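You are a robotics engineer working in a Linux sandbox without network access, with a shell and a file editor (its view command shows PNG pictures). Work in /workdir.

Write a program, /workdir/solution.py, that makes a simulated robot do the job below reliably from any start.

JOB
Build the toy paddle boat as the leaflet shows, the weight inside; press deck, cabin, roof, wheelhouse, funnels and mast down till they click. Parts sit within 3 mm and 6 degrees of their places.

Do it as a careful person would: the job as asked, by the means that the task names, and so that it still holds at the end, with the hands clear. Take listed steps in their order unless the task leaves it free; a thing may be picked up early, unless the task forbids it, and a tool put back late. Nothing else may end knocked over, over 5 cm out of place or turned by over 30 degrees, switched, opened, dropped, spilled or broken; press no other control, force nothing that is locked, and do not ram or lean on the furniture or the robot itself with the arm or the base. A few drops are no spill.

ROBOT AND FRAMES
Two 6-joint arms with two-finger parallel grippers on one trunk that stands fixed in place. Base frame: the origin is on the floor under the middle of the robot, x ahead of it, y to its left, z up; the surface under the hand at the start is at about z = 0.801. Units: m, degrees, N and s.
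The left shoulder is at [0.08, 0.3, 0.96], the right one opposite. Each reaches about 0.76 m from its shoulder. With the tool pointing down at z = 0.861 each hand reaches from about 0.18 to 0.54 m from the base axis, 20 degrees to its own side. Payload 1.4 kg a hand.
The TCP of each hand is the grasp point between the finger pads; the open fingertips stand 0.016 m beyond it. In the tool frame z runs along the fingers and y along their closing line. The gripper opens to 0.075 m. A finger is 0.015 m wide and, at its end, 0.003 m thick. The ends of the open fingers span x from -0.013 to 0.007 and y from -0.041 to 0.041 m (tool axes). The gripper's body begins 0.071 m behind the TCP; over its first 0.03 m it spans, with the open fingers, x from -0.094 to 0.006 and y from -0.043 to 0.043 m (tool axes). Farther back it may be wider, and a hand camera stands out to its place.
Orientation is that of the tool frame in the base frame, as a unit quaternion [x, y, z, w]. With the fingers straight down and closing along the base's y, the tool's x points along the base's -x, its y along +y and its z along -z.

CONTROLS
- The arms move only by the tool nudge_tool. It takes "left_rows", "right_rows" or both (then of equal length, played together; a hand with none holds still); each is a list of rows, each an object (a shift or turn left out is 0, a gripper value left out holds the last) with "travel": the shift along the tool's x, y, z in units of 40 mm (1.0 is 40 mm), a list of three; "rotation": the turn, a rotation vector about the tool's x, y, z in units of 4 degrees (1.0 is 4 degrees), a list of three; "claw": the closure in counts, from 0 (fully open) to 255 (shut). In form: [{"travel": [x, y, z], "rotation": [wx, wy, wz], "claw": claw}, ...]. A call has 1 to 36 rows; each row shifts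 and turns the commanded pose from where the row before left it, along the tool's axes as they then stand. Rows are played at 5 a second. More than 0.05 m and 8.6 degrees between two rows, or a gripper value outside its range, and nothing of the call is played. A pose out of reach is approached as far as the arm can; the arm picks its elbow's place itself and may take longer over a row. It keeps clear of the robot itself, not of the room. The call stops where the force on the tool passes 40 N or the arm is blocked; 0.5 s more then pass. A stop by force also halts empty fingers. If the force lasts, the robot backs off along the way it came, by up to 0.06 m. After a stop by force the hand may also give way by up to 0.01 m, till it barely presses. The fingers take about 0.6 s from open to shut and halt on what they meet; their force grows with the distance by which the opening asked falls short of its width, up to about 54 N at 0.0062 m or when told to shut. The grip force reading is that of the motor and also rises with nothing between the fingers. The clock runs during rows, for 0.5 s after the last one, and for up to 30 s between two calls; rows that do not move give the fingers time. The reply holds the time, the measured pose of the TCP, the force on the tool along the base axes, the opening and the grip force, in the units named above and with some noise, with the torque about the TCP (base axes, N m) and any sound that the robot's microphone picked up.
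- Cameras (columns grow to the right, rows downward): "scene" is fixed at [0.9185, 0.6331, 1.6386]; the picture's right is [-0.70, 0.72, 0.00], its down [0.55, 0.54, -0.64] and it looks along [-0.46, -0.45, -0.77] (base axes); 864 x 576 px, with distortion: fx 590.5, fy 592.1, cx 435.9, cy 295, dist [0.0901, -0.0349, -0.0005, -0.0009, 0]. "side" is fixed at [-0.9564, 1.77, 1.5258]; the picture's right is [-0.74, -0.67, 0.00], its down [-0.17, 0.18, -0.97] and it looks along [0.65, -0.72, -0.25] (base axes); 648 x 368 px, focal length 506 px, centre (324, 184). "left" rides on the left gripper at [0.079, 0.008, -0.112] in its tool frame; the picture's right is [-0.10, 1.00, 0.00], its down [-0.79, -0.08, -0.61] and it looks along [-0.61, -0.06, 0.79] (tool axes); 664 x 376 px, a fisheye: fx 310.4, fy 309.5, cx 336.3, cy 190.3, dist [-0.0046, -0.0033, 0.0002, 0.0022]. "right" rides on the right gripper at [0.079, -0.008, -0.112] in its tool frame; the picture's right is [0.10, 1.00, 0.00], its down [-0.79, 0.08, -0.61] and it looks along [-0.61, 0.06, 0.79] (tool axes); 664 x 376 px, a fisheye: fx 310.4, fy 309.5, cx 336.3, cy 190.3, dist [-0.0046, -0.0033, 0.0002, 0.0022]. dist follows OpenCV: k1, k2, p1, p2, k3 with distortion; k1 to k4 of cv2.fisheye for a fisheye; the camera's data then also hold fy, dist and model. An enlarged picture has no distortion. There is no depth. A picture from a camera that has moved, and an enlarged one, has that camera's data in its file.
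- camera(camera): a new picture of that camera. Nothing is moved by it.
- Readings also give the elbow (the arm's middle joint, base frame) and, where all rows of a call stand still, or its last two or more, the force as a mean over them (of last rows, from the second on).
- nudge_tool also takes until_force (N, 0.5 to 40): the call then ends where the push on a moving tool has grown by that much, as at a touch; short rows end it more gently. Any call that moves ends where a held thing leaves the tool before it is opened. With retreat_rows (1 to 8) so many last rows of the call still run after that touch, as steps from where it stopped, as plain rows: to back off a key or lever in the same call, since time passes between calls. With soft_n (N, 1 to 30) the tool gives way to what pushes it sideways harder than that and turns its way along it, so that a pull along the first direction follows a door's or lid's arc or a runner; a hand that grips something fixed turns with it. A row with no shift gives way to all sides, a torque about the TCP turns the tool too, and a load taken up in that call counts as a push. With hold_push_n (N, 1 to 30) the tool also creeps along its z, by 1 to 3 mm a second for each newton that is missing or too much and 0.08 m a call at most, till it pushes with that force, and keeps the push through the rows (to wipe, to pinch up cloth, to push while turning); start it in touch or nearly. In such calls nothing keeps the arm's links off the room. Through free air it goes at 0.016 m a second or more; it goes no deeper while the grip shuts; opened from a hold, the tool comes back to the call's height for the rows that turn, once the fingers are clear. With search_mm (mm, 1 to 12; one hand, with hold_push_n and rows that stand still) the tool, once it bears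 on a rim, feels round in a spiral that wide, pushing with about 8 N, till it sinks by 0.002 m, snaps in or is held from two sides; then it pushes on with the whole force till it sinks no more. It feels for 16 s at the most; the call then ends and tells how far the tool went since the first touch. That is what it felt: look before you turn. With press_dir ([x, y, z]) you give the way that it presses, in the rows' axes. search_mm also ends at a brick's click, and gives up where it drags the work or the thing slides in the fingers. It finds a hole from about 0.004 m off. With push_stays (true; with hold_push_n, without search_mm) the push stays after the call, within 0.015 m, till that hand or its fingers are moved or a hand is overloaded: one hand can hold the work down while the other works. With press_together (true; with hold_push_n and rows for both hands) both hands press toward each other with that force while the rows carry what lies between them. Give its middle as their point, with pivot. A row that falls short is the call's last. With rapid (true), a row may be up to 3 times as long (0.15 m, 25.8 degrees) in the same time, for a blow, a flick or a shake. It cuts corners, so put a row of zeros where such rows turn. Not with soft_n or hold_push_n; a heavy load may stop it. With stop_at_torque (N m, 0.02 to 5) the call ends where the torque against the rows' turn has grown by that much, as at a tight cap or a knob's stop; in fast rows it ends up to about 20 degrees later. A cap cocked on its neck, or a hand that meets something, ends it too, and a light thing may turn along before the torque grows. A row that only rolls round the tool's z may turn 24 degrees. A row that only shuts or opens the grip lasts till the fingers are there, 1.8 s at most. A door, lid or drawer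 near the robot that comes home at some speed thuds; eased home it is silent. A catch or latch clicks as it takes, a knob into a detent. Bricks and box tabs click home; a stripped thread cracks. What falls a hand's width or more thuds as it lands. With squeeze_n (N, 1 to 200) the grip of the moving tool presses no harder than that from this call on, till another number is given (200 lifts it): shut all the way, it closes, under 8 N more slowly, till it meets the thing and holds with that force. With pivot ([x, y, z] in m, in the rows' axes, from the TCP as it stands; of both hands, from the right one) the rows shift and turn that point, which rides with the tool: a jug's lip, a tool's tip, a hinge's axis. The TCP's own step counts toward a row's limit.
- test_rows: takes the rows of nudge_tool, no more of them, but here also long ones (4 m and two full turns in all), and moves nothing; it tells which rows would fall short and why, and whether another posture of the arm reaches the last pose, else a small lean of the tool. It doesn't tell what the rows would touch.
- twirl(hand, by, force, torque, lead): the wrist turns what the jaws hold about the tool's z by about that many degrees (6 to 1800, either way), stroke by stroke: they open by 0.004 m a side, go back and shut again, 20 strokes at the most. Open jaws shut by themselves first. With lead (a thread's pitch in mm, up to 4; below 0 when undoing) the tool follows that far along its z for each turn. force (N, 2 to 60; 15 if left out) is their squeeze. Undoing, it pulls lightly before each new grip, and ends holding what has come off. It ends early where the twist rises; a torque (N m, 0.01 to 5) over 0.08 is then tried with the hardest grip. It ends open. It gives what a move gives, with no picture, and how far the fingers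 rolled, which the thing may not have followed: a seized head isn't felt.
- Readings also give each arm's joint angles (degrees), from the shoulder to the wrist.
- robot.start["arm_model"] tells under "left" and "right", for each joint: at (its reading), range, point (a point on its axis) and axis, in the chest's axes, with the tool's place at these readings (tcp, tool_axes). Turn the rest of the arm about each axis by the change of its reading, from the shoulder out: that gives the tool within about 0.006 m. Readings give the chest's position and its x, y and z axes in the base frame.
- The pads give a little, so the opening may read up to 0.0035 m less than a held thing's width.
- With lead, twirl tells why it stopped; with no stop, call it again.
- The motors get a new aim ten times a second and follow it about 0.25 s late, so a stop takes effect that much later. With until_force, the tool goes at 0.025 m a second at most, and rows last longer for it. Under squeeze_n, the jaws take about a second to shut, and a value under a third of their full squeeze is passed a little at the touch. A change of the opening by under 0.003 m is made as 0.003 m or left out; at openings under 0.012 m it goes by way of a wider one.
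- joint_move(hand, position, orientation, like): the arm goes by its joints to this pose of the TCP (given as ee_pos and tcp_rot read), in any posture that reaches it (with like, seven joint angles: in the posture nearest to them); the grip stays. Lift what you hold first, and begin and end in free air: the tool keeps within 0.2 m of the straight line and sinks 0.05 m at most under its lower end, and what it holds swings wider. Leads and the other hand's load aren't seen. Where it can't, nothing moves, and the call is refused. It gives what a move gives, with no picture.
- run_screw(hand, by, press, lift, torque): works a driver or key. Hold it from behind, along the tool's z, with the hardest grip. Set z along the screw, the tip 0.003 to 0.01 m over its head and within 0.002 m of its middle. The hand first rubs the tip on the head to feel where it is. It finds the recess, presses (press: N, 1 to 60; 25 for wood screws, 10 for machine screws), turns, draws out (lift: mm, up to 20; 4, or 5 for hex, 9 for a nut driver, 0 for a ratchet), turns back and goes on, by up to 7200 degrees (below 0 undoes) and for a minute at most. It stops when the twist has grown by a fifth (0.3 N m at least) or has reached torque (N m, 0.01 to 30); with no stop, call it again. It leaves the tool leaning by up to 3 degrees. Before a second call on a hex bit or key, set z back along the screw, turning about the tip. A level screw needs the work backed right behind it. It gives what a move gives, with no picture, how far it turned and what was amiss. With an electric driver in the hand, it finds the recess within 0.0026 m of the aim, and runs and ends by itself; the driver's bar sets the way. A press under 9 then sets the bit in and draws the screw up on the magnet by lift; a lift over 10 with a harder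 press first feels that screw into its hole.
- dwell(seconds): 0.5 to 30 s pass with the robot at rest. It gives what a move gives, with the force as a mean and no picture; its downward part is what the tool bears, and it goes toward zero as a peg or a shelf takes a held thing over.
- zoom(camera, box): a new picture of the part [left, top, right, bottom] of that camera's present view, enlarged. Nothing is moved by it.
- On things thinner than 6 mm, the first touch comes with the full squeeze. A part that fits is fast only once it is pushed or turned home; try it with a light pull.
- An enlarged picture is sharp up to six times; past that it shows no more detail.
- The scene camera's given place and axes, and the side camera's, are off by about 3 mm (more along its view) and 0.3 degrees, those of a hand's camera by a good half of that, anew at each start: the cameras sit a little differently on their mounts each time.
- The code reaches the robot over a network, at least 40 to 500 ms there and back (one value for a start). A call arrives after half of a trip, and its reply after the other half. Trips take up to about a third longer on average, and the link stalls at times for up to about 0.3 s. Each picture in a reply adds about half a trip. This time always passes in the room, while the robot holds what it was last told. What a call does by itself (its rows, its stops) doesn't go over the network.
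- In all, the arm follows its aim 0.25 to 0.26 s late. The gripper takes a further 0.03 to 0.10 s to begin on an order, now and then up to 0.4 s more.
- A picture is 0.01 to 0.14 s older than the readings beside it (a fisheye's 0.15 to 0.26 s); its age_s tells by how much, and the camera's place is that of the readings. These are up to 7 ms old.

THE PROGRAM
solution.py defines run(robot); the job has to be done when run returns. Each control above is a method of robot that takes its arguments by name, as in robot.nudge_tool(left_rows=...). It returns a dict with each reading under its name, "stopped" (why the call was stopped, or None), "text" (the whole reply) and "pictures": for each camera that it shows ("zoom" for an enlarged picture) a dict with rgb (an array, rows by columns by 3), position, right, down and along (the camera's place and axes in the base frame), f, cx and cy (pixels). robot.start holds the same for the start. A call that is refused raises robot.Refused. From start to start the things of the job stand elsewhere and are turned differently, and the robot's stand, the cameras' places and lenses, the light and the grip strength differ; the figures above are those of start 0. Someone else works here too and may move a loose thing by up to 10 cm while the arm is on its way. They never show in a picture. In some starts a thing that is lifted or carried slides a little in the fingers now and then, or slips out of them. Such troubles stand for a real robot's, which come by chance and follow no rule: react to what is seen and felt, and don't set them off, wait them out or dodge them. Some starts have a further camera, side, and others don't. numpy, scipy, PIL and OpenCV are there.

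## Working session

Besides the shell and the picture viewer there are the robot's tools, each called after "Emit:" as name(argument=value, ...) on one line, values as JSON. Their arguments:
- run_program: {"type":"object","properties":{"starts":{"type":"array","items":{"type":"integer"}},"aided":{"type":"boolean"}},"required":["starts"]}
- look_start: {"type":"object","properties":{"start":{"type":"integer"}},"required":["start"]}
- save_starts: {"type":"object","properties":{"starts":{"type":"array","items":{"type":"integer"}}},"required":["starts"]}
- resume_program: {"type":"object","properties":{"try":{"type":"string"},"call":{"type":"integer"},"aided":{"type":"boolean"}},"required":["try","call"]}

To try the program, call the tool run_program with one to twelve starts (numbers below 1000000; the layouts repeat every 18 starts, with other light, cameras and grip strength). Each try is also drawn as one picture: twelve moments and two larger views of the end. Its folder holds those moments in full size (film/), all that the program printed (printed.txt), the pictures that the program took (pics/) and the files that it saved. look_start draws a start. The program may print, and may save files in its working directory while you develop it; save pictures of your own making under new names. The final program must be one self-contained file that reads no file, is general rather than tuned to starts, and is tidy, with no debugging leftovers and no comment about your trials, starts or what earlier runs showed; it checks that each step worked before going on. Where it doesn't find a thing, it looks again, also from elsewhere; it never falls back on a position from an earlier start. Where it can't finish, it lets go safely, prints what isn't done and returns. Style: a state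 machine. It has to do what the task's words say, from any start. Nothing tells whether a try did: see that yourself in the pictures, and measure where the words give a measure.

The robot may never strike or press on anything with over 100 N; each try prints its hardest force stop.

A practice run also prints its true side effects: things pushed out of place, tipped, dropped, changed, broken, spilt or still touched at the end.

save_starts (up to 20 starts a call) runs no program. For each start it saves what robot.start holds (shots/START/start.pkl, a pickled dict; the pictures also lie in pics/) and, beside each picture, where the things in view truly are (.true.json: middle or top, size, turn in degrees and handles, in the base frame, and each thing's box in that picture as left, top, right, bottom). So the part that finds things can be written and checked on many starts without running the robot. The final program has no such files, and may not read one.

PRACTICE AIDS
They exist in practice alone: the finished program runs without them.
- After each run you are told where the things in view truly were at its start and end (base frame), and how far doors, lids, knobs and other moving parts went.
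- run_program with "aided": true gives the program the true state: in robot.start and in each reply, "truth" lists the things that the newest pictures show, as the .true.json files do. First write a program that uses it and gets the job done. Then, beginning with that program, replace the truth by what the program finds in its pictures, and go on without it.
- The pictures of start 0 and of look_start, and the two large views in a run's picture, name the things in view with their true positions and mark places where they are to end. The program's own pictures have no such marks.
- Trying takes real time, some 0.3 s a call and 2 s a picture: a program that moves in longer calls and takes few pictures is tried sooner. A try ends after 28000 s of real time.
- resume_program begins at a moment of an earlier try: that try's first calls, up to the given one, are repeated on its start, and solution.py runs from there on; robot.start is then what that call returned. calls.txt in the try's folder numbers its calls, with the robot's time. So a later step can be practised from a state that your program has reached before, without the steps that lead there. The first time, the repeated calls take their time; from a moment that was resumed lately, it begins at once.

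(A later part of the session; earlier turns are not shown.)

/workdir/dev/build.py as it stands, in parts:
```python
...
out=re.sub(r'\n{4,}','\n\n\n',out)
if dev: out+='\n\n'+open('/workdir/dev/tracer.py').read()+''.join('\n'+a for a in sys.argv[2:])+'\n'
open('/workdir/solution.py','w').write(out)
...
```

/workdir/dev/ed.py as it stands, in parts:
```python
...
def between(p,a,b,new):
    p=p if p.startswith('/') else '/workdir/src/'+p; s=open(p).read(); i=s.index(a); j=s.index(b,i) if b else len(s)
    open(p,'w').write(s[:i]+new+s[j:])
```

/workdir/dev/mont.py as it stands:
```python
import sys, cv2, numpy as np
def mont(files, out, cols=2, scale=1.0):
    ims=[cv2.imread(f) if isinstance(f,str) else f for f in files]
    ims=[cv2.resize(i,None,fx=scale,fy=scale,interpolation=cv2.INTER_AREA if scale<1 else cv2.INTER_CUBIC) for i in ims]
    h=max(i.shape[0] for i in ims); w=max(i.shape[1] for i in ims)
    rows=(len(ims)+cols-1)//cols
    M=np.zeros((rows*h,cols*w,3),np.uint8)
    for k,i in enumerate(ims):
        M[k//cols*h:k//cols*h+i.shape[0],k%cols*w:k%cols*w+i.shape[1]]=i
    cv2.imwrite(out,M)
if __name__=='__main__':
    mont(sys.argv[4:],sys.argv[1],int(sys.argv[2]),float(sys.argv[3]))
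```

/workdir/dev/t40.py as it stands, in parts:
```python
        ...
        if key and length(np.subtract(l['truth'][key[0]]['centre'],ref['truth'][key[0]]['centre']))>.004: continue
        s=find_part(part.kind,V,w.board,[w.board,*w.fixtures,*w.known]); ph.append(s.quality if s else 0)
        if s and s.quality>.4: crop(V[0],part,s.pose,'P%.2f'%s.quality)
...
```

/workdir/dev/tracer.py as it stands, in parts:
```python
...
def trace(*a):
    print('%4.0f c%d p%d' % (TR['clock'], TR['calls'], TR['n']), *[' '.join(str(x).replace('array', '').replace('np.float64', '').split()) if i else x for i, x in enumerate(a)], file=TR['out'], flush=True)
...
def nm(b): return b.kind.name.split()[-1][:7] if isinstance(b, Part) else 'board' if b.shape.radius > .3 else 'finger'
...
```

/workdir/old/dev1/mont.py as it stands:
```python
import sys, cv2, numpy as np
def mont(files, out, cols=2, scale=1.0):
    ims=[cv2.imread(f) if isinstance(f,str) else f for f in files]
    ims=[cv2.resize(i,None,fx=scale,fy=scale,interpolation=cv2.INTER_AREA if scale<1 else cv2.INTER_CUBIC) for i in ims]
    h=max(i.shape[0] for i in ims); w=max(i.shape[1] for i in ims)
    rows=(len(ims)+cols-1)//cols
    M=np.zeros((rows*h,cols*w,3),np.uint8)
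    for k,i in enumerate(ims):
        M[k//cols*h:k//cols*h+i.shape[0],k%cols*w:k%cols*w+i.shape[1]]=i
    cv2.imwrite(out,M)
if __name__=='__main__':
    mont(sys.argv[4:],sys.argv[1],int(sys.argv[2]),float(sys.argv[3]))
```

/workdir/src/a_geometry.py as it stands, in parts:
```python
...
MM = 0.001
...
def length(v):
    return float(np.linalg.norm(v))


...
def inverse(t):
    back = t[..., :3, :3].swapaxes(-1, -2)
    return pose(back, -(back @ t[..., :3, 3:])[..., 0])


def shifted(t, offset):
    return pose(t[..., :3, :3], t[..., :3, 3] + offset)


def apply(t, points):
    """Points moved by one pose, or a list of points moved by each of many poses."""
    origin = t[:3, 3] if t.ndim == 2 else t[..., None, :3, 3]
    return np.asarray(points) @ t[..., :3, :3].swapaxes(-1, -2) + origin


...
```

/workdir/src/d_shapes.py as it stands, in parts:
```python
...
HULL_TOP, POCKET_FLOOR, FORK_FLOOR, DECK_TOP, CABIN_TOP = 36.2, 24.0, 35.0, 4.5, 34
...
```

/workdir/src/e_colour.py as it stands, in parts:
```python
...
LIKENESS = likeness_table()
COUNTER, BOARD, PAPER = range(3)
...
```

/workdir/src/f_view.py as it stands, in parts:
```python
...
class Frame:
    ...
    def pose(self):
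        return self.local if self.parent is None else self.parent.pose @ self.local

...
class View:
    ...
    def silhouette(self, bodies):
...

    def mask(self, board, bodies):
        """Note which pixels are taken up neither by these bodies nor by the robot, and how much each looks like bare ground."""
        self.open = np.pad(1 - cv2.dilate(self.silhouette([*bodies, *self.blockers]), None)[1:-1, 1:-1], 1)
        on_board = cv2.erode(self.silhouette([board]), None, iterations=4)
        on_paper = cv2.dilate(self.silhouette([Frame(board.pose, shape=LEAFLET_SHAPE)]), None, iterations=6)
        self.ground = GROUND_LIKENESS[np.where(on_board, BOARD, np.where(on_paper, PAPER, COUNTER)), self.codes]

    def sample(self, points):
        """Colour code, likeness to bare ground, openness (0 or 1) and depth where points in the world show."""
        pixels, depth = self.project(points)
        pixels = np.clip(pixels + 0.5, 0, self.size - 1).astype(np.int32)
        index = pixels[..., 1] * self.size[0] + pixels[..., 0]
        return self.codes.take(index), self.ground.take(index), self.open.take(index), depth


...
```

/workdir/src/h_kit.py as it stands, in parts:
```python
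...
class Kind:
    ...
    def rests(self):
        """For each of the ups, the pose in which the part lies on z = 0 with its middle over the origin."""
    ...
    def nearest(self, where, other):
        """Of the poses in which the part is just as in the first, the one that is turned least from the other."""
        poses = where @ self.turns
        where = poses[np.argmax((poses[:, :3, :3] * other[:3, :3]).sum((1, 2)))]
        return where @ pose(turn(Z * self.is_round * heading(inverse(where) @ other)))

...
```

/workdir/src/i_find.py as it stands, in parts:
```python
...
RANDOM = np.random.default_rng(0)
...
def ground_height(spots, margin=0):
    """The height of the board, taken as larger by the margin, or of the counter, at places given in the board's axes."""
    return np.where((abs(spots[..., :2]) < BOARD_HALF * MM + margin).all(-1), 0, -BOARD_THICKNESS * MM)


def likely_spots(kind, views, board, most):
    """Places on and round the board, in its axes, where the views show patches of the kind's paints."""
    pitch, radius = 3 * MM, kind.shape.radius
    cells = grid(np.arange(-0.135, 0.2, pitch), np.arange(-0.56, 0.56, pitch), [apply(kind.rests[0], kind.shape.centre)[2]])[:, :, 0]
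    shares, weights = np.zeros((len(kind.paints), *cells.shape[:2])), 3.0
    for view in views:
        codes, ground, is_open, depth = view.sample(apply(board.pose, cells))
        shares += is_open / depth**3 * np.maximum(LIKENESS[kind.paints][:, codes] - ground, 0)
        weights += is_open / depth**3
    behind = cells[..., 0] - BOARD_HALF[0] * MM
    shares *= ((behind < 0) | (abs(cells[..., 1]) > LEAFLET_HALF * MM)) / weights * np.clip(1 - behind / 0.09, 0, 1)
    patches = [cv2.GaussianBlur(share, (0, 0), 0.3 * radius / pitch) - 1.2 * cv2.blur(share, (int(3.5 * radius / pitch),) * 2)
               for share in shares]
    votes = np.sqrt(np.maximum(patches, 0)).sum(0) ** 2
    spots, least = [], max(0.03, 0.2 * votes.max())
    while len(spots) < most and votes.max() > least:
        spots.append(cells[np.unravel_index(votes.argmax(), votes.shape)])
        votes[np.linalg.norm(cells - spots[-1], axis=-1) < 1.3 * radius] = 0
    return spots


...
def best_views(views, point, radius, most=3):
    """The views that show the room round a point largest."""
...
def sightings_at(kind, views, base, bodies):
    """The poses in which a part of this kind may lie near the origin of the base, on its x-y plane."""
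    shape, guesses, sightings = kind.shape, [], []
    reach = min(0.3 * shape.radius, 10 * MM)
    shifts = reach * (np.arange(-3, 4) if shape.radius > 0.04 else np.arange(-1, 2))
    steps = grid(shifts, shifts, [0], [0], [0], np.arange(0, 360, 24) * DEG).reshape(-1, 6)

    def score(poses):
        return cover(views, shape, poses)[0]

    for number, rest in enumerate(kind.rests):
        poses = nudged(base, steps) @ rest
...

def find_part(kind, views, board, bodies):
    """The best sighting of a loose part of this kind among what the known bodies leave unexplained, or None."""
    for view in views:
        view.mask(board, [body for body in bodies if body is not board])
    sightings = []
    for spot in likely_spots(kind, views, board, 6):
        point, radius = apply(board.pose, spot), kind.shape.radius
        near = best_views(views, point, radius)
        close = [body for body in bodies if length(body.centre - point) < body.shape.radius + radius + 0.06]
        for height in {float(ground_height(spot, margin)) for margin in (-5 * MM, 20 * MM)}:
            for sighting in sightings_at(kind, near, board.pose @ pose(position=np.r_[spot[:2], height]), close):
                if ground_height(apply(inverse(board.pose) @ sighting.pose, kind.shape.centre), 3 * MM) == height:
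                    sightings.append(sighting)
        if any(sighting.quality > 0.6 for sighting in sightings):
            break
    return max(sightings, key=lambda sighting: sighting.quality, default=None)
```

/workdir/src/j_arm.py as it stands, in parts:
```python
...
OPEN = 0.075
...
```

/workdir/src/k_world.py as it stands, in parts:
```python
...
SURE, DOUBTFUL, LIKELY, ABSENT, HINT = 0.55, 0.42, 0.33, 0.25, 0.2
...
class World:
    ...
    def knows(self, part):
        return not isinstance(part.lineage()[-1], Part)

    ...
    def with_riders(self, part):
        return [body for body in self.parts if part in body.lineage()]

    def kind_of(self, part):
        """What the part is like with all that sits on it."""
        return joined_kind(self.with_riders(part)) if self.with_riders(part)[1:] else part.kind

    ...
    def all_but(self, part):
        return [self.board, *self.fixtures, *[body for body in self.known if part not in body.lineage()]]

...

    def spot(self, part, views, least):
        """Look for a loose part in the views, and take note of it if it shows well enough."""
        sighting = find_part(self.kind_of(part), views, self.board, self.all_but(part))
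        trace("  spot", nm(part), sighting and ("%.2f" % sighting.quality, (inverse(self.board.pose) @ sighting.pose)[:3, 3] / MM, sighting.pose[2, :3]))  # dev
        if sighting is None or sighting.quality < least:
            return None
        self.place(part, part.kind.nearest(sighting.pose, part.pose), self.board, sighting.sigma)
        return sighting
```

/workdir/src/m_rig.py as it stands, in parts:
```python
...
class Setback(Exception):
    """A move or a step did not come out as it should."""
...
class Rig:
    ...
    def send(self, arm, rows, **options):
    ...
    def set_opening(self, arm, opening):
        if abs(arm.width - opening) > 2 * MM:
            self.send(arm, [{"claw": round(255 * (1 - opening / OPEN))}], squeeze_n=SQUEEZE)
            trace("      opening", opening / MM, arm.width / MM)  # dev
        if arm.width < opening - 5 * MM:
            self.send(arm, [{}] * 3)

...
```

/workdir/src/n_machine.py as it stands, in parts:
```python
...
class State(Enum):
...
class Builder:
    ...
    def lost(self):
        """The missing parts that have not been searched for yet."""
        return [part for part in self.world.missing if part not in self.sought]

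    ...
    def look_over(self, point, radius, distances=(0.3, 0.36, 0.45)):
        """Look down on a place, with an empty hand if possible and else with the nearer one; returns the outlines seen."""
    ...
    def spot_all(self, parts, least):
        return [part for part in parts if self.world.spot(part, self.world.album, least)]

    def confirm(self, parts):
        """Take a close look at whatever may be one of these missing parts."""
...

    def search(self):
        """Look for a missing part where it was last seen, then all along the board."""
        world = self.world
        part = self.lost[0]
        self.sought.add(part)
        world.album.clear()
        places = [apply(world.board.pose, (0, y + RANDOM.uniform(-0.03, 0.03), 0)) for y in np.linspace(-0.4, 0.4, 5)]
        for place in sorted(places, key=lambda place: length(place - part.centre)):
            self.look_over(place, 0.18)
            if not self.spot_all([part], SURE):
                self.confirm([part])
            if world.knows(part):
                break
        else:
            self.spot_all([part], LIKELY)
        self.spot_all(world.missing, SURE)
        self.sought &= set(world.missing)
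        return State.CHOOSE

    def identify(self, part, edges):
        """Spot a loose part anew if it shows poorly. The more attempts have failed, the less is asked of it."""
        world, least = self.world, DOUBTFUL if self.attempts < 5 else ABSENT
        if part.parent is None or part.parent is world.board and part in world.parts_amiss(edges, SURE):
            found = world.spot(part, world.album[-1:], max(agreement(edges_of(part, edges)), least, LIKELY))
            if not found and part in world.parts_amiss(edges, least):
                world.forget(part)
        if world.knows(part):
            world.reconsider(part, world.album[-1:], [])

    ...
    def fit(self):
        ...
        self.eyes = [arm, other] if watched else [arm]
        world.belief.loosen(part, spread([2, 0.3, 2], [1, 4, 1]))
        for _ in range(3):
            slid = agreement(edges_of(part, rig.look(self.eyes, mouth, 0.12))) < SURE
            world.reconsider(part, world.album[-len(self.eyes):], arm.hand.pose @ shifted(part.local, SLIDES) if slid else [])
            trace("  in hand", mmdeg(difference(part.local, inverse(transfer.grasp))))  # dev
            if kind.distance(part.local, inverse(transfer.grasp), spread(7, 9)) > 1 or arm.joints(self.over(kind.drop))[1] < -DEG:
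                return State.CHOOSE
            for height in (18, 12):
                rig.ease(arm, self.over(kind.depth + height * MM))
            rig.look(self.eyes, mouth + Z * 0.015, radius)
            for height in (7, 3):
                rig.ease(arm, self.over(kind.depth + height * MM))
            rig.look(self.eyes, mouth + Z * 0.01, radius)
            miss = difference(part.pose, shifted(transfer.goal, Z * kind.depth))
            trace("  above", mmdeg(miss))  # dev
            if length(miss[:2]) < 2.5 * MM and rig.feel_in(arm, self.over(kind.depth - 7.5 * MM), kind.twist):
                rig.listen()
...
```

```bash
cd /workdir && cat > /tmp/e.py <<'E'
import sys; sys.path.insert(0,'/workdir/dev'); from ed import *
sub('f_view.py','''    def mask(self, board, bodies):
        """Note which pixels are taken up neither by these bodies nor by the robot, and how much each looks like bare ground."""
''','''    def mask(self, board, bodies, floors=()):
        """Note which pixels are taken up neither by these bodies nor by the robot, and how much each looks like bare ground.

        The floors are parts, from the lowest up, that count as ground too.
        """
''',"""PAPER, COUNTER)), self.codes]
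""","""PAPER, COUNTER)), self.codes]
        for floor in floors:
            within = self.silhouette([floor]) > 0
            self.ground[within] = np.maximum(LIKENESS[floor.kind.paints].max(0)[self.codes[within]], 0.3)
""")
sub('i_find.py',"def likely_spots(kind, views, board, most):","def likely_spots(kind, views, plane, most):",
'"""Places on and round the board, in its axes, where the views show patches of the kind\'s paints."""',
'"""Places on and round the board, whose top has the plane\'s pose, where the views show patches of the kind\'s paints."""',
"view.sample(apply(board.pose, cells))","view.sample(apply(plane, cells))",
"""    shape, guesses, sightings = kind.shape, [], []
""","""    shape, guesses, point = kind.shape, [], apply(base @ kind.rests[0], kind.shape.centre)
    views = best_views(views, point, shape.radius)
    bodies = [body for body in bodies if length(body.centre - point) < body.shape.radius + shape.radius + 0.06]
""")
between('i_find.py','def find_part',None,'''def find_loose(kind, views, board, bodies):
    """Sightings of a loose part of this kind among what the known bodies leave unexplained."""
    for view in views:
        view.mask(board, [body for body in bodies if body is not board])
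    sightings = []
    for spot in likely_spots(kind, views, board.pose, 6):
        for height in {float(ground_height(spot, margin)) for margin in (-5 * MM, 20 * MM)}:
            for sighting in sightings_at(kind, views, board.pose @ pose(position=np.r_[spot[:2], height]), bodies):
                if ground_height(apply(inverse(board.pose) @ sighting.pose, kind.shape.centre), 3 * MM) == height:
                    sightings.append(sighting)
        if any(sighting.quality > 0.6 for sighting in sightings):
            break
    return sightings


def find_aboard(part, views, board, bodies, boat):
    """Sightings of a part that has come down on the boat's parts: in or over its seat, or on the deck."""
    for view in views:
        view.mask(board, [body for body in bodies if body not in (board, *boat)], boat)
    seat, sightings = apply(inverse(board.pose) @ part.home, part.shape.corners)[:, 2].min(), []
    for height in {round(height, 2) for height in (seat, seat + part.kind.depth, (HULL_TOP + DECK_TOP) * MM)}:
        plane = shifted(board.pose, Z * height)
        for spot in likely_spots(part.kind, views, plane, 2):
            sightings += sightings_at(part.kind, views, plane @ pose(position=spot * (1, 1, 0)), bodies)
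    return sightings
''')
between('k_world.py','    def spot(',None,'''    def spot(self, part, views, least):
        """Look for a loose part in the views, and take note of it if it shows well enough."""
        return self.note(part, find_loose(self.kind_of(part), views, self.board, self.all_but(part)), least)

    def spot_aboard(self, part, views, least):
        return self.note(part, find_aboard(part, views, self.board, self.all_but(part), self.with_riders(self.hull)), least)

    def note(self, part, sightings, least):
        sighting = max(sightings, key=lambda sighting: sighting.quality, default=None)
        trace("  spot", nm(part), sighting and ("%.2f" % sighting.quality, (inverse(self.board.pose) @ sighting.pose)[:3, 3] / MM, sighting.pose[2, :3]))  # dev
        if sighting is None or sighting.quality < least:
            return None
        self.place(part, part.kind.nearest(sighting.pose, part.pose), self.board, sighting.sigma)
        return sighting
''')
between('n_machine.py','    def search(self):','    def identify','''    def search(self):
        """Look for a missing part: on the boat if it was last seen there, and else along the board, the nearest stretch first."""
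        world, part = self.world, self.lost[0]
        self.sought.add(part)
        world.album.clear()
        if part is self.part and world.knows(world.hull) and length((part.centre - world.hull.centre)[:2]) < 0.13:
            for _ in range(2):
                self.look_over(apply(world.hull.pose, (0, 0, 0.05)), 0.12, (0.25, 0.3, 0.36))
            if not world.spot(part, world.album, SURE):
                world.spot_aboard(part, world.album, DOUBTFUL)
        places = [apply(world.board.pose, (0, y + RANDOM.uniform(-0.03, 0.03), 0)) for y in np.linspace(-0.4, 0.4, 5)]
        for place in sorted(places, key=lambda place: length(place - part.centre)):
            if not world.knows(part):
                self.look_over(place, 0.18)
                if not world.spot(part, world.album, SURE):
                    self.confirm([part])
        if not world.knows(part):
            world.spot(part, world.album, LIKELY)
        self.spot_all(world.missing, SURE)
        self.sought &= set(world.missing)
        return State.CHOOSE

''')
sub('n_machine.py',"""            for height in (18, 12):
""","""            inject(self)  # dev
            for height in (18, 12):
""")
E
python /tmp/e.py; cat dev/build.py; sed -n 1,33p dev/tracer.py | cut -c1-220; sed -n '43,$p' dev/tracer.py | cut -c1-200; grep -n "build: drop" src/a_geometry.py; sed -i 's/s=find_part(part.kind,V,w.board,\[w.board,\*w.fixtures,\*w.known\])/s=max(find_loose(part.kind,V,w.board,[w.board,*w.fixtures,*w.known]),key=lambda s:s.quality,default=None)/' dev/t40.py
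```

```text
"""build.py [dev]: concatenate src/*.py to solution.py; dev keeps the lines marked '# dev'"""
import sys,glob,re
dev='dev' in sys.argv[1:]
out=open('/workdir/src/_head.txt').read()
for f in sorted(glob.glob('/workdir/src/[a-z]_*.py')):
    out+=''.join(l for l in open(f) if '# build: drop' not in l and (dev or not l.rstrip().endswith('# dev')))
out=re.sub(r'\n{4,}','\n\n\n',out)
if dev: out+='\n\n'+open('/workdir/dev/tracer.py').read()+''.join('\n'+a for a in sys.argv[2:])+'\n'
open('/workdir/solution.py','w').write(out)
compile(out,'solution.py','exec'); print(len(out.splitlines()),'lines')
# ---- development tracing ----
import sys, time, pickle, traceback, os
np.set_printoptions(precision=1, suppress=True, linewidth=200)
TR = dict(n=0, calls=0, clock=0, out=None, truth={})
def trace(*a):
    print('%4.0f c%d p%d' % (TR['clock'], TR['calls'], TR['n']), *[' '.join(str(x).replace('array', '').replace('np.float64', '').split()) if i else x for i, x in enumerate(a)], file=TR['out'], flush=True)
def mmdeg(d): return np.r_[d[:3] / MM, d[3:] / DEG]
def nm(b): return b.kind.name.split()[-1][:7] if isinstance(b, Part) else 'board' if b.shape.radius > .3 else 'finger'
def trace_look(world, views, edges):
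    for view in views:
        TR['n'] += 1
        im = view.rgb[:, :, ::-1].copy()
        for o in edges:
            if o.view is view:
                for p, a in zip(o.place()[0], o.agreement()):
                    cv2.circle(im, tuple((np.clip(p, -99, 999) * 16).astype(int).tolist()), 14, (0, 255, 0) if a > .5 else (255, 255, 0) if a > .2 else (255, 0, 255), -1, cv2.LINE_AA, 4)
        cv2.putText(im, str(TR['n']), (5, 25), 0, .9, (255, 255, 255), 2)
        cv2.imwrite('o%03d.jpg' % TR['n'], im)
    bodies = list(dict.fromkeys(o.body for o in edges))
    trace('   look', ' '.join('%s %.2f/%d' % (nm(b), agreement([o for o in edges if o.body is b]), showing([o for o in edges if o.body is b])) for b in bodies))
    pickle.dump(dict(n=TR['n'], views=[dict(pose=v.frame.pose, f=v.focal, middle=v.middle, call=v.call, arm=v.arm_name) for v in views], board=world.board.pose,
                     parts=[(p.kind.name, p.pose if world.knows(p) else None, p.done, any(p is a.held for a in world.arms)) for p in world.parts],
                     arms=[dict(q=a.q, hand=a.hand.pose, width=a.width, base=a.base.local, offsets=a.offsets.local, play=a.play.local, stretch_error=a.stretch_error.local, camera=a.camera.local) for a in world.arms], tru
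    TR['log'].flush()
def true_place(part):
    T = TR['truth']; key = part.kind.name.split()[-1]
    if 'boat hull' not in T: return ''
    h = T['boat hull']; R = turn(Z * h['yaw'] * DEG); out = []
    for t in TR['last']:
        if t['name'].split()[-1] == key: out.append(np.r_[(np.array(t['centre']) - h['centre']) @ R / MM, wrap((t['yaw'] - h['yaw']) * DEG) / DEG, t.get('tilt', 0)])
    return ('true', out)
class Spy:
    def __init__(s, robot): s.robot, s.start, s.Refused = robot, robot.start, robot.Refused
        return call
plain_run = run
def run(robot):
    TR['out'], TR['log'] = open('out.txt', 'w'), open('looks.pkl', 'wb')
    pickle.dump({k: v for k, v in robot.start.items() if k != 'pictures'}, open('start.pkl', 'wb'))
    try: plain_run(Spy(robot))
    except Exception: trace(traceback.format_exc()); print(traceback.format_exc()[-300:])
    trace('cpu %.0f' % time.process_time())
13:TR = dict(calls=0); trace = true_place = trace_look = mmdeg = nm = lambda *a: None  # build: drop
```

```bash
cd /workdir && sed -i 's/trace = true_place/trace = inject = true_place/' src/a_geometry.py && cat >> dev/tracer.py <<'E'
INJECT = {}
def inject(b):
    todo, arm = INJECT.get(int(os.getcwd().split('start')[-1]), []), b.transfer.arm
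    if nm(b.part) in todo:
        todo.remove(nm(b.part)); b.rig.set_opening(arm, min(arm.width + .012, OPEN)); b.rig.send(arm, [{}] * 4); b.rig.set_opening(arm, 0)
        raise Setback('injected drop')
E
python dev/build.py dev "INJECT={66:'weight deck cabin wheelho flag'.split(),67:'ring wheel roof funnel mast'.split(),70:'deck wheel roof flag'.split(),57:'weight ring cabin wheelho mast'.split()}"
```

```text
2550 lines
```

Emit:
run_program(starts=[53,18,66,67,70,57], aided=true)

```text
start 53: the program ran to its end; ended at 706 s after 413 calls; force stops 0; side effects: none; picture: runs/024_start53/film.png
truly, at the start (base frame, m): boat hull middle [0.435, -0.136, 0.843], turned -112.0 degrees; metal weight middle [0.504, 0.317, 0.817], turned -172.0 degrees; paddle wheel middle [0.424, 0.239, 0.837], turned -110.0 degrees; green flag middle [0.376, 0.181, 0.824], turned -97.0 degrees; life ring middle [0.541, -0.107, 0.82], turned -96.0 degrees; boat deck middle [0.542, 0.137, 0.825], turned -96.0 degrees; boat cabin middle [0.443, -0.385, 0.832], turned -77.0 degrees; cabin roof middle [0.464, -0.526, 0.829], turned 92.0 degrees; boat wheelhouse middle [0.361, -0.421, 0.83], turned 141.0 degrees; orange funnel middle [0.344, -0.278, 0.825], turned 105.0 degrees; orange funnel middle [0.565, -0.527, 0.817], turned 131.0 degrees; boat mast middle [0.378, -0.5, 0.856], turned -96.0 degrees; pacifier middle [0.684, 0.327, 0.83], turned -96.0 degrees; tweezers middle [0.672, 0.218, 0.81], turned -16.0 degrees; spare toothbrush head middle [0.654, 0.144, 0.845], turned -96.0 degrees; makeup drawer middle [0.609, 0.263, 0.666], slid to 0.0 (shut 0.0, open 0.425)
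truly, at the end (base frame, m): boat hull middle [0.432, -0.135, 0.843], turned -113.0 degrees; metal weight middle [0.428, -0.146, 0.85], turned 67.0 degrees; paddle wheel middle [0.471, -0.045, 0.853], turned -113.0 degrees; green flag middle [0.399, -0.214, 0.927], turned -112.0 degrees; life ring middle [0.451, -0.089, 0.861], turned -79.0 degrees; boat deck middle [0.424, -0.154, 0.861], turned -112.0 degrees; boat cabin middle [0.428, -0.146, 0.874], turned 67.0 degrees; cabin roof middle [0.428, -0.146, 0.897], turned -113.0 degrees; boat wheelhouse middle [0.42, -0.164, 0.911], turned 68.0 degrees; orange funnel middle [0.451, -0.128, 0.918], turned 140.0 degrees; orange funnel middle [0.423, -0.117, 0.918], turned 63.0 degrees; boat mast middle [0.403, -0.205, 0.897], turned -115.0 degrees; dabber dish middle [0.602, -0.439, 0.898], slid to -0.0 (shut 0.0, open 0.004); polish remover dabber middle [0.602, -0.439, 0.849], turned -96.0 degrees; gel pot lid middle [0.59, -0.548, 0.834], turned -96.0 degrees; gel polish pot middle [0.59, -0.548, 0.818], turned -96.0 degrees
truly, parts that move: makeup drawer slides from 0 (shut) to 425 (open) mm: 0 at the start, 0 to 0 on the way, 0 at the end; dabber dish slides from 0 (shut) to 4 (open) mm: -0 at the start, -0 to -0 on the way, -0 at the end; nail care drawer slides from 0 (shut) to 425 (open) mm: 0 at the start, 0 to 0 on the way, 0 at the end
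The boat is built.

start 18: the program ran to its end; ended at 758 s after 483 calls; force stops 0; side effects: none; picture: runs/024_start18/film.png
truly, at the start (base frame, m): boat hull middle [0.585, 0.085, 0.835], turned -88.0 degrees; metal weight middle [0.526, 0.256, 0.818], turned 23.0 degrees; paddle wheel middle [0.46, 0.157, 0.829], turned 20.0 degrees; green flag middle [0.414, 0.38, 0.816], turned -102.0 degrees; life ring middle [0.421, 0.017, 0.812], turned -149.0 degrees; boat deck middle [0.527, 0.455, 0.817], turned -60.0 degrees; boat cabin middle [0.509, -0.131, 0.824], turned 155.0 degrees; cabin roof middle [0.607, -0.282, 0.821], turned -87.0 degrees; boat wheelhouse middle [0.453, -0.046, 0.822], turned -53.0 degrees; orange funnel middle [0.547, -0.195, 0.816], turned 138.0 degrees; orange funnel middle [0.458, -0.365, 0.816], turned 21.0 degrees; boat mast middle [0.505, -0.347, 0.848], turned -87.0 degrees; spare toothbrush head middle [0.676, 0.303, 0.837], turned -87.0 degrees; spare toothbrush head middle [0.674, 0.333, 0.837], turned -87.0 degrees; tweezers middle [0.68, 0.409, 0.802], turned -7.0 degrees; boat work board middle [0.525, 0.024, 0.808], turned -87.0 degrees
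truly, at the end (base frame, m): boat hull middle [0.504, 0.078, 0.835], turned -174.0 degrees; metal weight middle [0.492, 0.076, 0.842], turned 6.0 degrees; paddle wheel middle [0.601, 0.091, 0.845], turned 7.0 degrees; green flag middle [0.418, 0.068, 0.919], turned -174.0 degrees; life ring middle [0.553, 0.084, 0.853], turned 179.0 degrees; boat deck middle [0.483, 0.075, 0.853], turned -174.0 degrees; boat cabin middle [0.492, 0.076, 0.865], turned -174.0 degrees; cabin roof middle [0.492, 0.076, 0.888], turned -174.0 degrees; boat wheelhouse middle [0.472, 0.074, 0.902], turned -83.0 degrees; orange funnel middle [0.515, 0.094, 0.909], turned -96.0 degrees; orange funnel middle [0.518, 0.064, 0.909], turned 133.0 degrees; boat mast middle [0.429, 0.069, 0.889], turned -11.0 degrees; spare toothbrush head middle [0.674, 0.333, 0.837], turned -87.0 degrees; pacifier middle [0.674, 0.518, 0.822], turned -87.0 degrees; tweezers middle [0.68, 0.409, 0.802], turned -7.0 degrees; spare toothbrush head middle [0.676, 0.303, 0.837], turned -87.0 degrees
truly, parts that move: dabber dish slides from 0 (shut) to 4 (open) mm: -0 at the start, -0 to -0 on the way, -0 at the end; nail care drawer slides from 0 (shut) to 425 (open) mm: 0 at the start, 0 to 0 on the way, 0 at the end; makeup drawer slides from 0 (shut) to 425 (open) mm: 0 at the start, 0 to 0 on the way, 0 at the end
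The boat is built.

start 66: the program ran to its end; ended at 621 s after 239 calls; force stops 0; side effects: none; picture: runs/024_start66/film.png
truly, at the start (base frame, m): boat hull middle [0.406, -0.041, 0.831], turned -91.0 degrees; metal weight middle [0.302, 0.04, 0.815], turned 164.0 degrees; paddle wheel middle [0.32, 0.28, 0.825], turned -26.0 degrees; green flag middle [0.323, 0.386, 0.812], turned 17.0 degrees; life ring middle [0.479, 0.077, 0.809], turned -95.0 degrees; boat deck middle [0.462, 0.237, 0.813], turned -91.0 degrees; boat cabin middle [0.464, -0.242, 0.821], turned -177.0 degrees; cabin roof middle [0.455, -0.404, 0.818], turned 126.0 degrees; boat wheelhouse middle [0.29, -0.256, 0.819], turned 178.0 degrees; orange funnel middle [0.283, -0.328, 0.812], turned 63.0 degrees; orange funnel middle [0.385, -0.335, 0.813], turned 42.0 degrees; boat mast middle [0.354, -0.412, 0.844], turned -91.0 degrees; boat work board middle [0.401, -0.042, 0.804], turned -91.0 degrees; spare toothbrush head middle [0.576, 0.242, 0.834], turned -91.0 degrees; spare toothbrush head middle [0.576, 0.212, 0.834], turned -91.0 degrees; tweezers middle [0.588, 0.318, 0.799], turned -11.0 degrees
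truly, at the end (base frame, m): boat hull middle [0.407, -0.041, 0.831], turned -91.0 degrees; metal weight middle [0.407, -0.052, 0.839], turned 88.0 degrees; paddle wheel middle [0.32, 0.28, 0.825], turned -26.0 degrees; green flag middle [0.323, 0.386, 0.812], turned 17.0 degrees; life ring middle [0.479, 0.077, 0.809], turned -95.0 degrees; boat deck middle [0.407, -0.062, 0.85], turned -91.0 degrees; boat cabin middle [0.464, -0.242, 0.821], turned -177.0 degrees; cabin roof middle [0.455, -0.404, 0.818], turned 126.0 degrees; boat wheelhouse middle [0.29, -0.256, 0.819], turned 178.0 degrees; orange funnel middle [0.283, -0.328, 0.812], turned 63.0 degrees; orange funnel middle [0.385, -0.335, 0.813], turned 42.0 degrees; boat mast middle [0.354, -0.412, 0.844], turned -91.0 degrees; dabber dish middle [0.573, -0.343, 0.886], slid to -0.0 (shut 0.0, open 0.004); gel pot lid middle [0.57, -0.453, 0.822], turned -91.0 degrees; polish remover dabber middle [0.573, -0.343, 0.837], turned -91.0 degrees; first false fingernail middle [0.569, -0.521, 0.815], turned -91.0 degrees
truly, parts that move: dabber dish slides from 0 (shut) to 4 (open) mm: -0 at the start, -0 to -0 on the way, -0 at the end; nail care drawer slides from 0 (shut) to 425 (open) mm: 0 at the start, 0 to 0 on the way, 0 at the end
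Setback: injected drop
Setback: injected drop
Not done: the deck is not on its seat; the life ring is not on its seat; the paddle wheel is not on its seat; the cabin is not on its seat; the roof is not on its seat; the wheelhouse is not on its seat; the funnel is not on its seat; the funnel is not on its seat; the mast is not on its seat; the flag is not on its seat.

start 67: the program ran to its end; ended at 1342 s after 662 calls; force stops 0; side effects: none; picture: runs/024_start67/film.png
truly, at the start (base frame, m): boat hull middle [0.41, -0.021, 0.838], turned -89.0 degrees; metal weight middle [0.436, 0.391, 0.822], turned -156.0 degrees; paddle wheel middle [0.321, 0.186, 0.833], turned 29.0 degrees; green flag middle [0.438, 0.128, 0.819], turned 156.0 degrees; life ring middle [0.483, 0.08, 0.816], turned 154.0 degrees; boat deck middle [0.455, 0.259, 0.82], turned -89.0 degrees; boat cabin middle [0.452, -0.236, 0.828], turned 17.0 degrees; cabin roof middle [0.494, -0.385, 0.825], turned -81.0 degrees; boat wheelhouse middle [0.315, 0.002, 0.826], turned -9.0 degrees; orange funnel middle [0.333, -0.108, 0.82], turned -83.0 degrees; orange funnel middle [0.319, -0.343, 0.82], turned -125.0 degrees; boat mast middle [0.372, -0.393, 0.851], turned -89.0 degrees; spare toothbrush head middle [0.566, 0.28, 0.841], turned -89.0 degrees; spare toothbrush head middle [0.566, 0.25, 0.841], turned -89.0 degrees; dabber dish middle [0.586, -0.305, 0.893], slid to -0.0 (shut 0.0, open 0.004); polish remover dabber middle [0.586, -0.305, 0.844], turned -89.0 degrees
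truly, at the end (base frame, m): boat hull middle [0.409, -0.022, 0.838], turned -88.0 degrees; metal weight middle [0.41, -0.034, 0.846], turned 92.0 degrees; paddle wheel middle [0.405, 0.075, 0.849], turned -88.0 degrees; green flag middle [0.438, 0.128, 0.819], turned 156.0 degrees; life ring middle [0.408, 0.026, 0.857], turned 98.0 degrees; boat deck middle [0.409, -0.043, 0.856], turned -89.0 degrees; boat cabin middle [0.409, -0.034, 0.869], turned 92.0 degrees; cabin roof middle [0.409, -0.034, 0.892], turned -88.0 degrees; boat wheelhouse middle [0.41, -0.054, 0.906], turned -89.0 degrees; orange funnel middle [0.393, -0.01, 0.913], turned -178.0 degrees; orange funnel middle [0.423, -0.009, 0.913], turned 177.0 degrees; boat mast middle [0.411, -0.098, 0.893], turned -80.0 degrees; pacifier middle [0.572, 0.465, 0.826], turned -89.0 degrees; dabber dish middle [0.586, -0.305, 0.893], slid to -0.0 (shut 0.0, open 0.004); gel pot lid middle [0.588, -0.415, 0.829], turned -89.0 degrees; first false fingernail middle [0.589, -0.483, 0.822], turned -89.0 degrees
truly, parts that move: dabber dish slides from 0 (shut) to 4 (open) mm: -0 at the start, -0 to -0 on the way, -0 at the end; makeup drawer slides from 0 (shut) to 425 (open) mm: 0 at the start, 0 to 0 on the way, 0 at the end; nail care drawer slides from 0 (shut) to 425 (open) mm: 0 at the start, 0 to 0 on the way, 0 at the end
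Setback: injected drop
Setback: injected drop
Setback: injected drop
Setback: injected drop
Setback: injected drop
Not done: the mast is not on its seat; the flag is not on its seat.

start 70: the program ran to its end; ended at 476 s after 203 calls; force stops 0; side effects: none; picture: runs/024_start70/film.png
truly, at the start (base frame, m): boat hull middle [0.391, 0.082, 0.826], turned -101.0 degrees; metal weight middle [0.292, 0.145, 0.809], turned -55.0 degrees; paddle wheel middle [0.328, 0.32, 0.82], turned -89.0 degrees; green flag middle [0.322, 0.451, 0.807], turned -3.0 degrees; life ring middle [0.265, 0.235, 0.803], turned -15.0 degrees; boat deck middle [0.428, 0.314, 0.808], turned -89.0 degrees; boat cabin middle [0.352, -0.181, 0.815], turned -167.0 degrees; cabin roof middle [0.452, -0.242, 0.812], turned -170.0 degrees; boat wheelhouse middle [0.354, -0.109, 0.813], turned 113.0 degrees; orange funnel middle [0.418, -0.059, 0.807], turned 163.0 degrees; orange funnel middle [0.285, -0.179, 0.807], turned 0.0 degrees; boat mast middle [0.345, -0.339, 0.839], turned -89.0 degrees; dabber dish middle [0.559, -0.25, 0.88], slid to -0.0 (shut 0.0, open 0.004); polish remover dabber middle [0.559, -0.25, 0.832], turned -89.0 degrees; gel pot lid middle [0.561, -0.36, 0.817], turned -89.0 degrees; gel polish pot middle [0.561, -0.36, 0.801], turned -89.0 degrees
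truly, at the end (base frame, m): boat hull middle [0.391, 0.082, 0.826], turned -101.0 degrees; metal weight middle [0.388, 0.07, 0.833], turned -101.0 degrees; paddle wheel middle [0.328, 0.32, 0.82], turned -89.0 degrees; green flag middle [0.322, 0.451, 0.807], turned -3.0 degrees; life ring middle [0.265, 0.235, 0.803], turned -15.0 degrees; boat deck middle [0.387, 0.061, 0.845], turned -101.0 degrees; boat cabin middle [0.352, -0.181, 0.815], turned -167.0 degrees; cabin roof middle [0.452, -0.242, 0.812], turned -170.0 degrees; boat wheelhouse middle [0.354, -0.109, 0.813], turned 113.0 degrees; orange funnel middle [0.418, -0.059, 0.807], turned 122.0 degrees; orange funnel middle [0.285, -0.179, 0.807], turned 40.0 degrees; boat mast middle [0.345, -0.339, 0.839], turned -89.0 degrees; pacifier middle [0.545, 0.52, 0.813], turned -89.0 degrees; spare toothbrush head middle [0.539, 0.335, 0.828], turned -89.0 degrees; second false fingernail middle [0.563, -0.444, 0.81], turned -89.0 degrees; third false fingernail middle [0.563, -0.46, 0.81], turned -89.0 degrees
truly, parts that move: dabber dish slides from 0 (shut) to 4 (open) mm: -0 at the start, -0 to -0 on the way, -0 at the end; nail care drawer slides from 0 (shut) to 425 (open) mm: 0 at the start, 0 to 0 on the way, 0 at the end
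Setback: injected drop
Not done: the deck is not on its seat; the life ring is not on its seat; the paddle wheel is not on its seat; the cabin is not on its seat; the roof is not on its seat; the wheelhouse is not on its seat; the funnel is not on its seat; the funnel is not on its seat; the mast is not on its seat; the flag is not on its seat.

start 57: the program ran to its end; ended at 980 s after 249 calls; force stops 0; side effects: none; picture: runs/024_start57/film.png
truly, at the start (base frame, m): boat hull middle [0.411, -0.018, 0.844], turned -88.0 degrees; metal weight middle [0.321, 0.042, 0.828], turned -179.0 degrees; paddle wheel middle [0.35, 0.266, 0.839], turned -88.0 degrees; green flag middle [0.405, 0.14, 0.825], turned -126.0 degrees; life ring middle [0.302, 0.11, 0.822], turned -32.0 degrees; boat deck middle [0.45, 0.263, 0.826], turned -88.0 degrees; boat cabin middle [0.478, -0.203, 0.834], turned -88.0 degrees; cabin roof middle [0.506, -0.436, 0.831], turned 113.0 degrees; boat wheelhouse middle [0.409, -0.257, 0.832], turned 4.0 degrees; orange funnel middle [0.38, -0.434, 0.826], turned 85.0 degrees; orange funnel middle [0.497, -0.128, 0.826], turned -80.0 degrees; boat mast middle [0.38, -0.391, 0.857], turned -88.0 degrees; spare toothbrush head middle [0.561, 0.286, 0.847], turned -88.0 degrees; spare toothbrush head middle [0.562, 0.256, 0.847], turned -88.0 degrees; tweezers middle [0.568, 0.362, 0.812], turned -8.0 degrees; dabber dish middle [0.593, -0.298, 0.899], slid to -0.0 (shut 0.0, open 0.004)
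truly, at the end (base frame, m): boat hull middle [0.411, -0.018, 0.844], turned -88.0 degrees; metal weight middle [0.413, -0.029, 0.857], turned -88.0 degrees; paddle wheel middle [0.35, 0.266, 0.839], turned -88.0 degrees; green flag middle [0.405, 0.14, 0.825], turned -126.0 degrees; life ring middle [0.302, 0.11, 0.822], turned -32.0 degrees; boat deck middle [0.45, 0.263, 0.826], turned -88.0 degrees; boat cabin middle [0.478, -0.203, 0.834], turned -88.0 degrees; cabin roof middle [0.506, -0.436, 0.831], turned 113.0 degrees; boat wheelhouse middle [0.409, -0.257, 0.832], turned 4.0 degrees; orange funnel middle [0.38, -0.434, 0.826], turned 45.0 degrees; orange funnel middle [0.497, -0.128, 0.826], turned -40.0 degrees; boat mast middle [0.38, -0.391, 0.857], turned -88.0 degrees; pacifier middle [0.564, 0.471, 0.832], turned -88.0 degrees; dabber dish middle [0.593, -0.298, 0.899], slid to -0.0 (shut 0.0, open 0.004); gel pot lid middle [0.597, -0.408, 0.836], turned -88.0 degrees; dental retainer middle [0.574, 0.563, 0.814], turned -68.0 degrees
truly, parts that move: dabber dish slides from 0 (shut) to 4 (open) mm: -0 at the start, -0 to -0 on the way, -0 at the end; nail care drawer slides from 0 (shut) to 425 (open) mm: 0 at the start, 0 to 0 on the way, 0 at the end; roller set switch turns from -11 (shut) to 11 (open) degrees: -11 at the start, -11 to -11 on the way, -11 at the end; wax warmer dial turns from 0 (shut) to 140 (open) degrees: 0 at the start, 0 to 0 on the way, 0 at the end
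Setback: injected drop
Not done: the weight is not on its seat; the deck is not on its seat; the life ring is not on its seat; the paddle wheel is not on its seat; the cabin is not on its seat; the roof is not on its seat; the wheelhouse is not on its seat; the funnel is not on its seat; the funnel is not on its seat; the mast is not on its seat; the flag is not on its seat.
```

```bash
cd /workdir; for s in 66 70 57 67; do echo == $s; grep -Ev " move |aim |travel|opening|look|CHOOSE|RECOVER" runs/024_start$s/out.txt | grep -A6 "injected" | sed -E 's/ +/ /g; s/\. /  /g; s/ +/ /g' | cut -c1-125; done
```

```text
== 66
 75 c37 p13 SETBACK injected drop
 79 c40 p13 SEARCH weight
 92 c45 p15 spot weight ('0.13', ([132.3, -12.2, 2 ]), ([0., 1., 0.]))
 92 c45 p15 spot weight ('0.47', ([ 6.9, -18.3, 49 ]), ([ 0., 1., -0.]))
 92 c45 p15 PLAN weight left cost 6.7 width 40 to hull [30.3 60.4] [56 51.]
 92 c45 p15 FETCH weight
 111 c50 p16 apart weight 0.86 0.53 1
--
 176 c92 p29 SETBACK injected drop
 180 c95 p29 SEARCH deck
 190 c98 p29 amiss [('hull', (0.12))]
 190 c98 p29 amiss [('hull', (0.12))]
 193 c100 p31 spot deck ('0.11', ([ 1 , -2.1, 0 ]), ([0., 0., 1.]))
 193 c100 p31 spot deck ('0.73', ([ 5.6, -11.5, 39.6]), ([0., 0., 1.]))
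 193 c100 p31 spot hull None
== 70
 112 c64 p23 SETBACK injected drop
 116 c67 p23 SEARCH deck
 119 c69 p23 amiss [('hull', (0.21))]
 119 c69 p23 amiss [('hull', (0.22))]
 124 c71 p25 spot deck ('0.07', ([28.8, 32.5, 0 ]), ([0., 0., 1.]))
 124 c71 p25 spot deck ('0.73', ([10 , 36.5, 39.7]), ([0., 0., 1.]))
 124 c71 p25 spot hull None
== 57
 77 c35 p13 SETBACK injected drop
 82 c38 p13 SEARCH weight
 101 c43 p15 spot weight ('0.17', ([107.2, -97.6, 10 ]), ([-0., 1., -0.]))
 101 c43 p15 spot weight ('0.15', ([ 85 , -82.6, 39.9]), ([ 0., -0., 1.]))
 109 c45 p16 spot weight ('0.16', ([115 , -48.2, -0.2]), ([0., 0., 1.]))
 109 c45 p16 spot weight ('0.18', ([101.1, 34.2, -3.5]), ([-0.3, -0.5, 0.8]))
 124 c48 p17 spot weight ('0.15', ([122.7, 12.7, 9.8]), ([ 0., 1., -0.]))
== 67
 177 c114 p39 SETBACK injected drop
 182 c117 p39 SEARCH ring
 192 c122 p41 spot ring ('0.68', ([ 13.9, 185.5, 0 ]), ([-0., 0., 1.]))
 192 c122 p41 PLAN ring left cost 5.4 width 29 to hull [0.8 0.8] [40 40.]
 192 c122 p41 FETCH ring
 197 c124 p41 amiss [('ring', (0.26))]
 204 c129 p43 grasp miss [ 0.6 0.3 0.5 -0.1 -0.1 0 ]
--
 268 c167 p55 SETBACK injected drop
 272 c170 p55 SEARCH wheel
 288 c175 p57 spot wheel ('0.39', ([ 8 , 124.6, 21.8]), ([0.9, 0.5, 0.2]))
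 288 c175 p57 spot wheel ('0.66', ([ 5.7, 95.1, 41 ]), ([0.9, 0.4, 0 ]))
 288 c175 p57 PLAN wheel left cost 5.1 width 46 to hull [15.5 14.8] [62 62.]
 288 c175 p57 FETCH wheel
 307 c183 p59 grasp miss [ 0 0.1 0.1 -0.2 0.1 -0.2]
--
 410 c257 p81 SETBACK injected drop
 415 c260 p81 SEARCH roof
 430 c265 p83 spot roof None
 430 c265 p83 spot roof ('0.65', ([ 2.9, -8.8, 69.7]), ([ 0., -0., 1.]))
 430 c265 p83 PLAN roof right cost 4.6 width 56 to cabin [15 15.1] [72 72.]
 430 c265 p83 FETCH roof
 437 c267 p84 apart roof 0.68 0.46 1
--
 574 c357 p107 SETBACK injected drop
 578 c360 p107 SEARCH funnel
 595 c365 p109 spot funnel ('0.20', ([ 40.3, 170.9, 0.7]), ([-0.1, -0.3, 1 ]))
 595 c365 p109 spot funnel ('0.49', ([19.7, 14.8, 80.4]), ([0., 0., 1.]))
 595 c365 p109 PLAN funnel right cost 4.7 width 19 to roof [15.1 14.7] [34.6 34.6]
 595 c365 p109 FETCH funnel
 605 c370 p110 amiss [('funnel', (0.4))]
--
 749 c462 p137 SETBACK injected drop
 753 c465 p137 SEARCH mast
 769 c470 p139 spot mast ('0.38', ([ 51.9, -154.9, 14.6]), ([ 0.9, 0.3, -0.2]))
 769 c470 p139 spot mast ('0.24', ([ 3.3, -61.2, 38.2]), ([-0., 0., 1.]))
 776 c472 p140 spot mast ('0.02', ([ 54.3, -159 , 10.6]), ([ 0.9, 0.4, -0.1]))
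 776 c472 p140 spot mast ('0.01', ([ 54.2, -158.9, 10.6]), ([ 0.9, 0.4, -0.1]))
 780 c474 p141 spot mast ('0.06', ([-131.5, -275.1, 2.7]), ([ 0.9, 0.4, -0.1]))
```

```bash
cd /workdir/dev; python -c "
from mont import mont
mont(['/workdir/runs/024_start57/o%03d.jpg'%i for i in (14,15)]+['/workdir/runs/024_start67/o%03d.jpg'%i for i in (138,139)],'/workdir/v/a.png',4,.5)"
```

```text
(no output)
```

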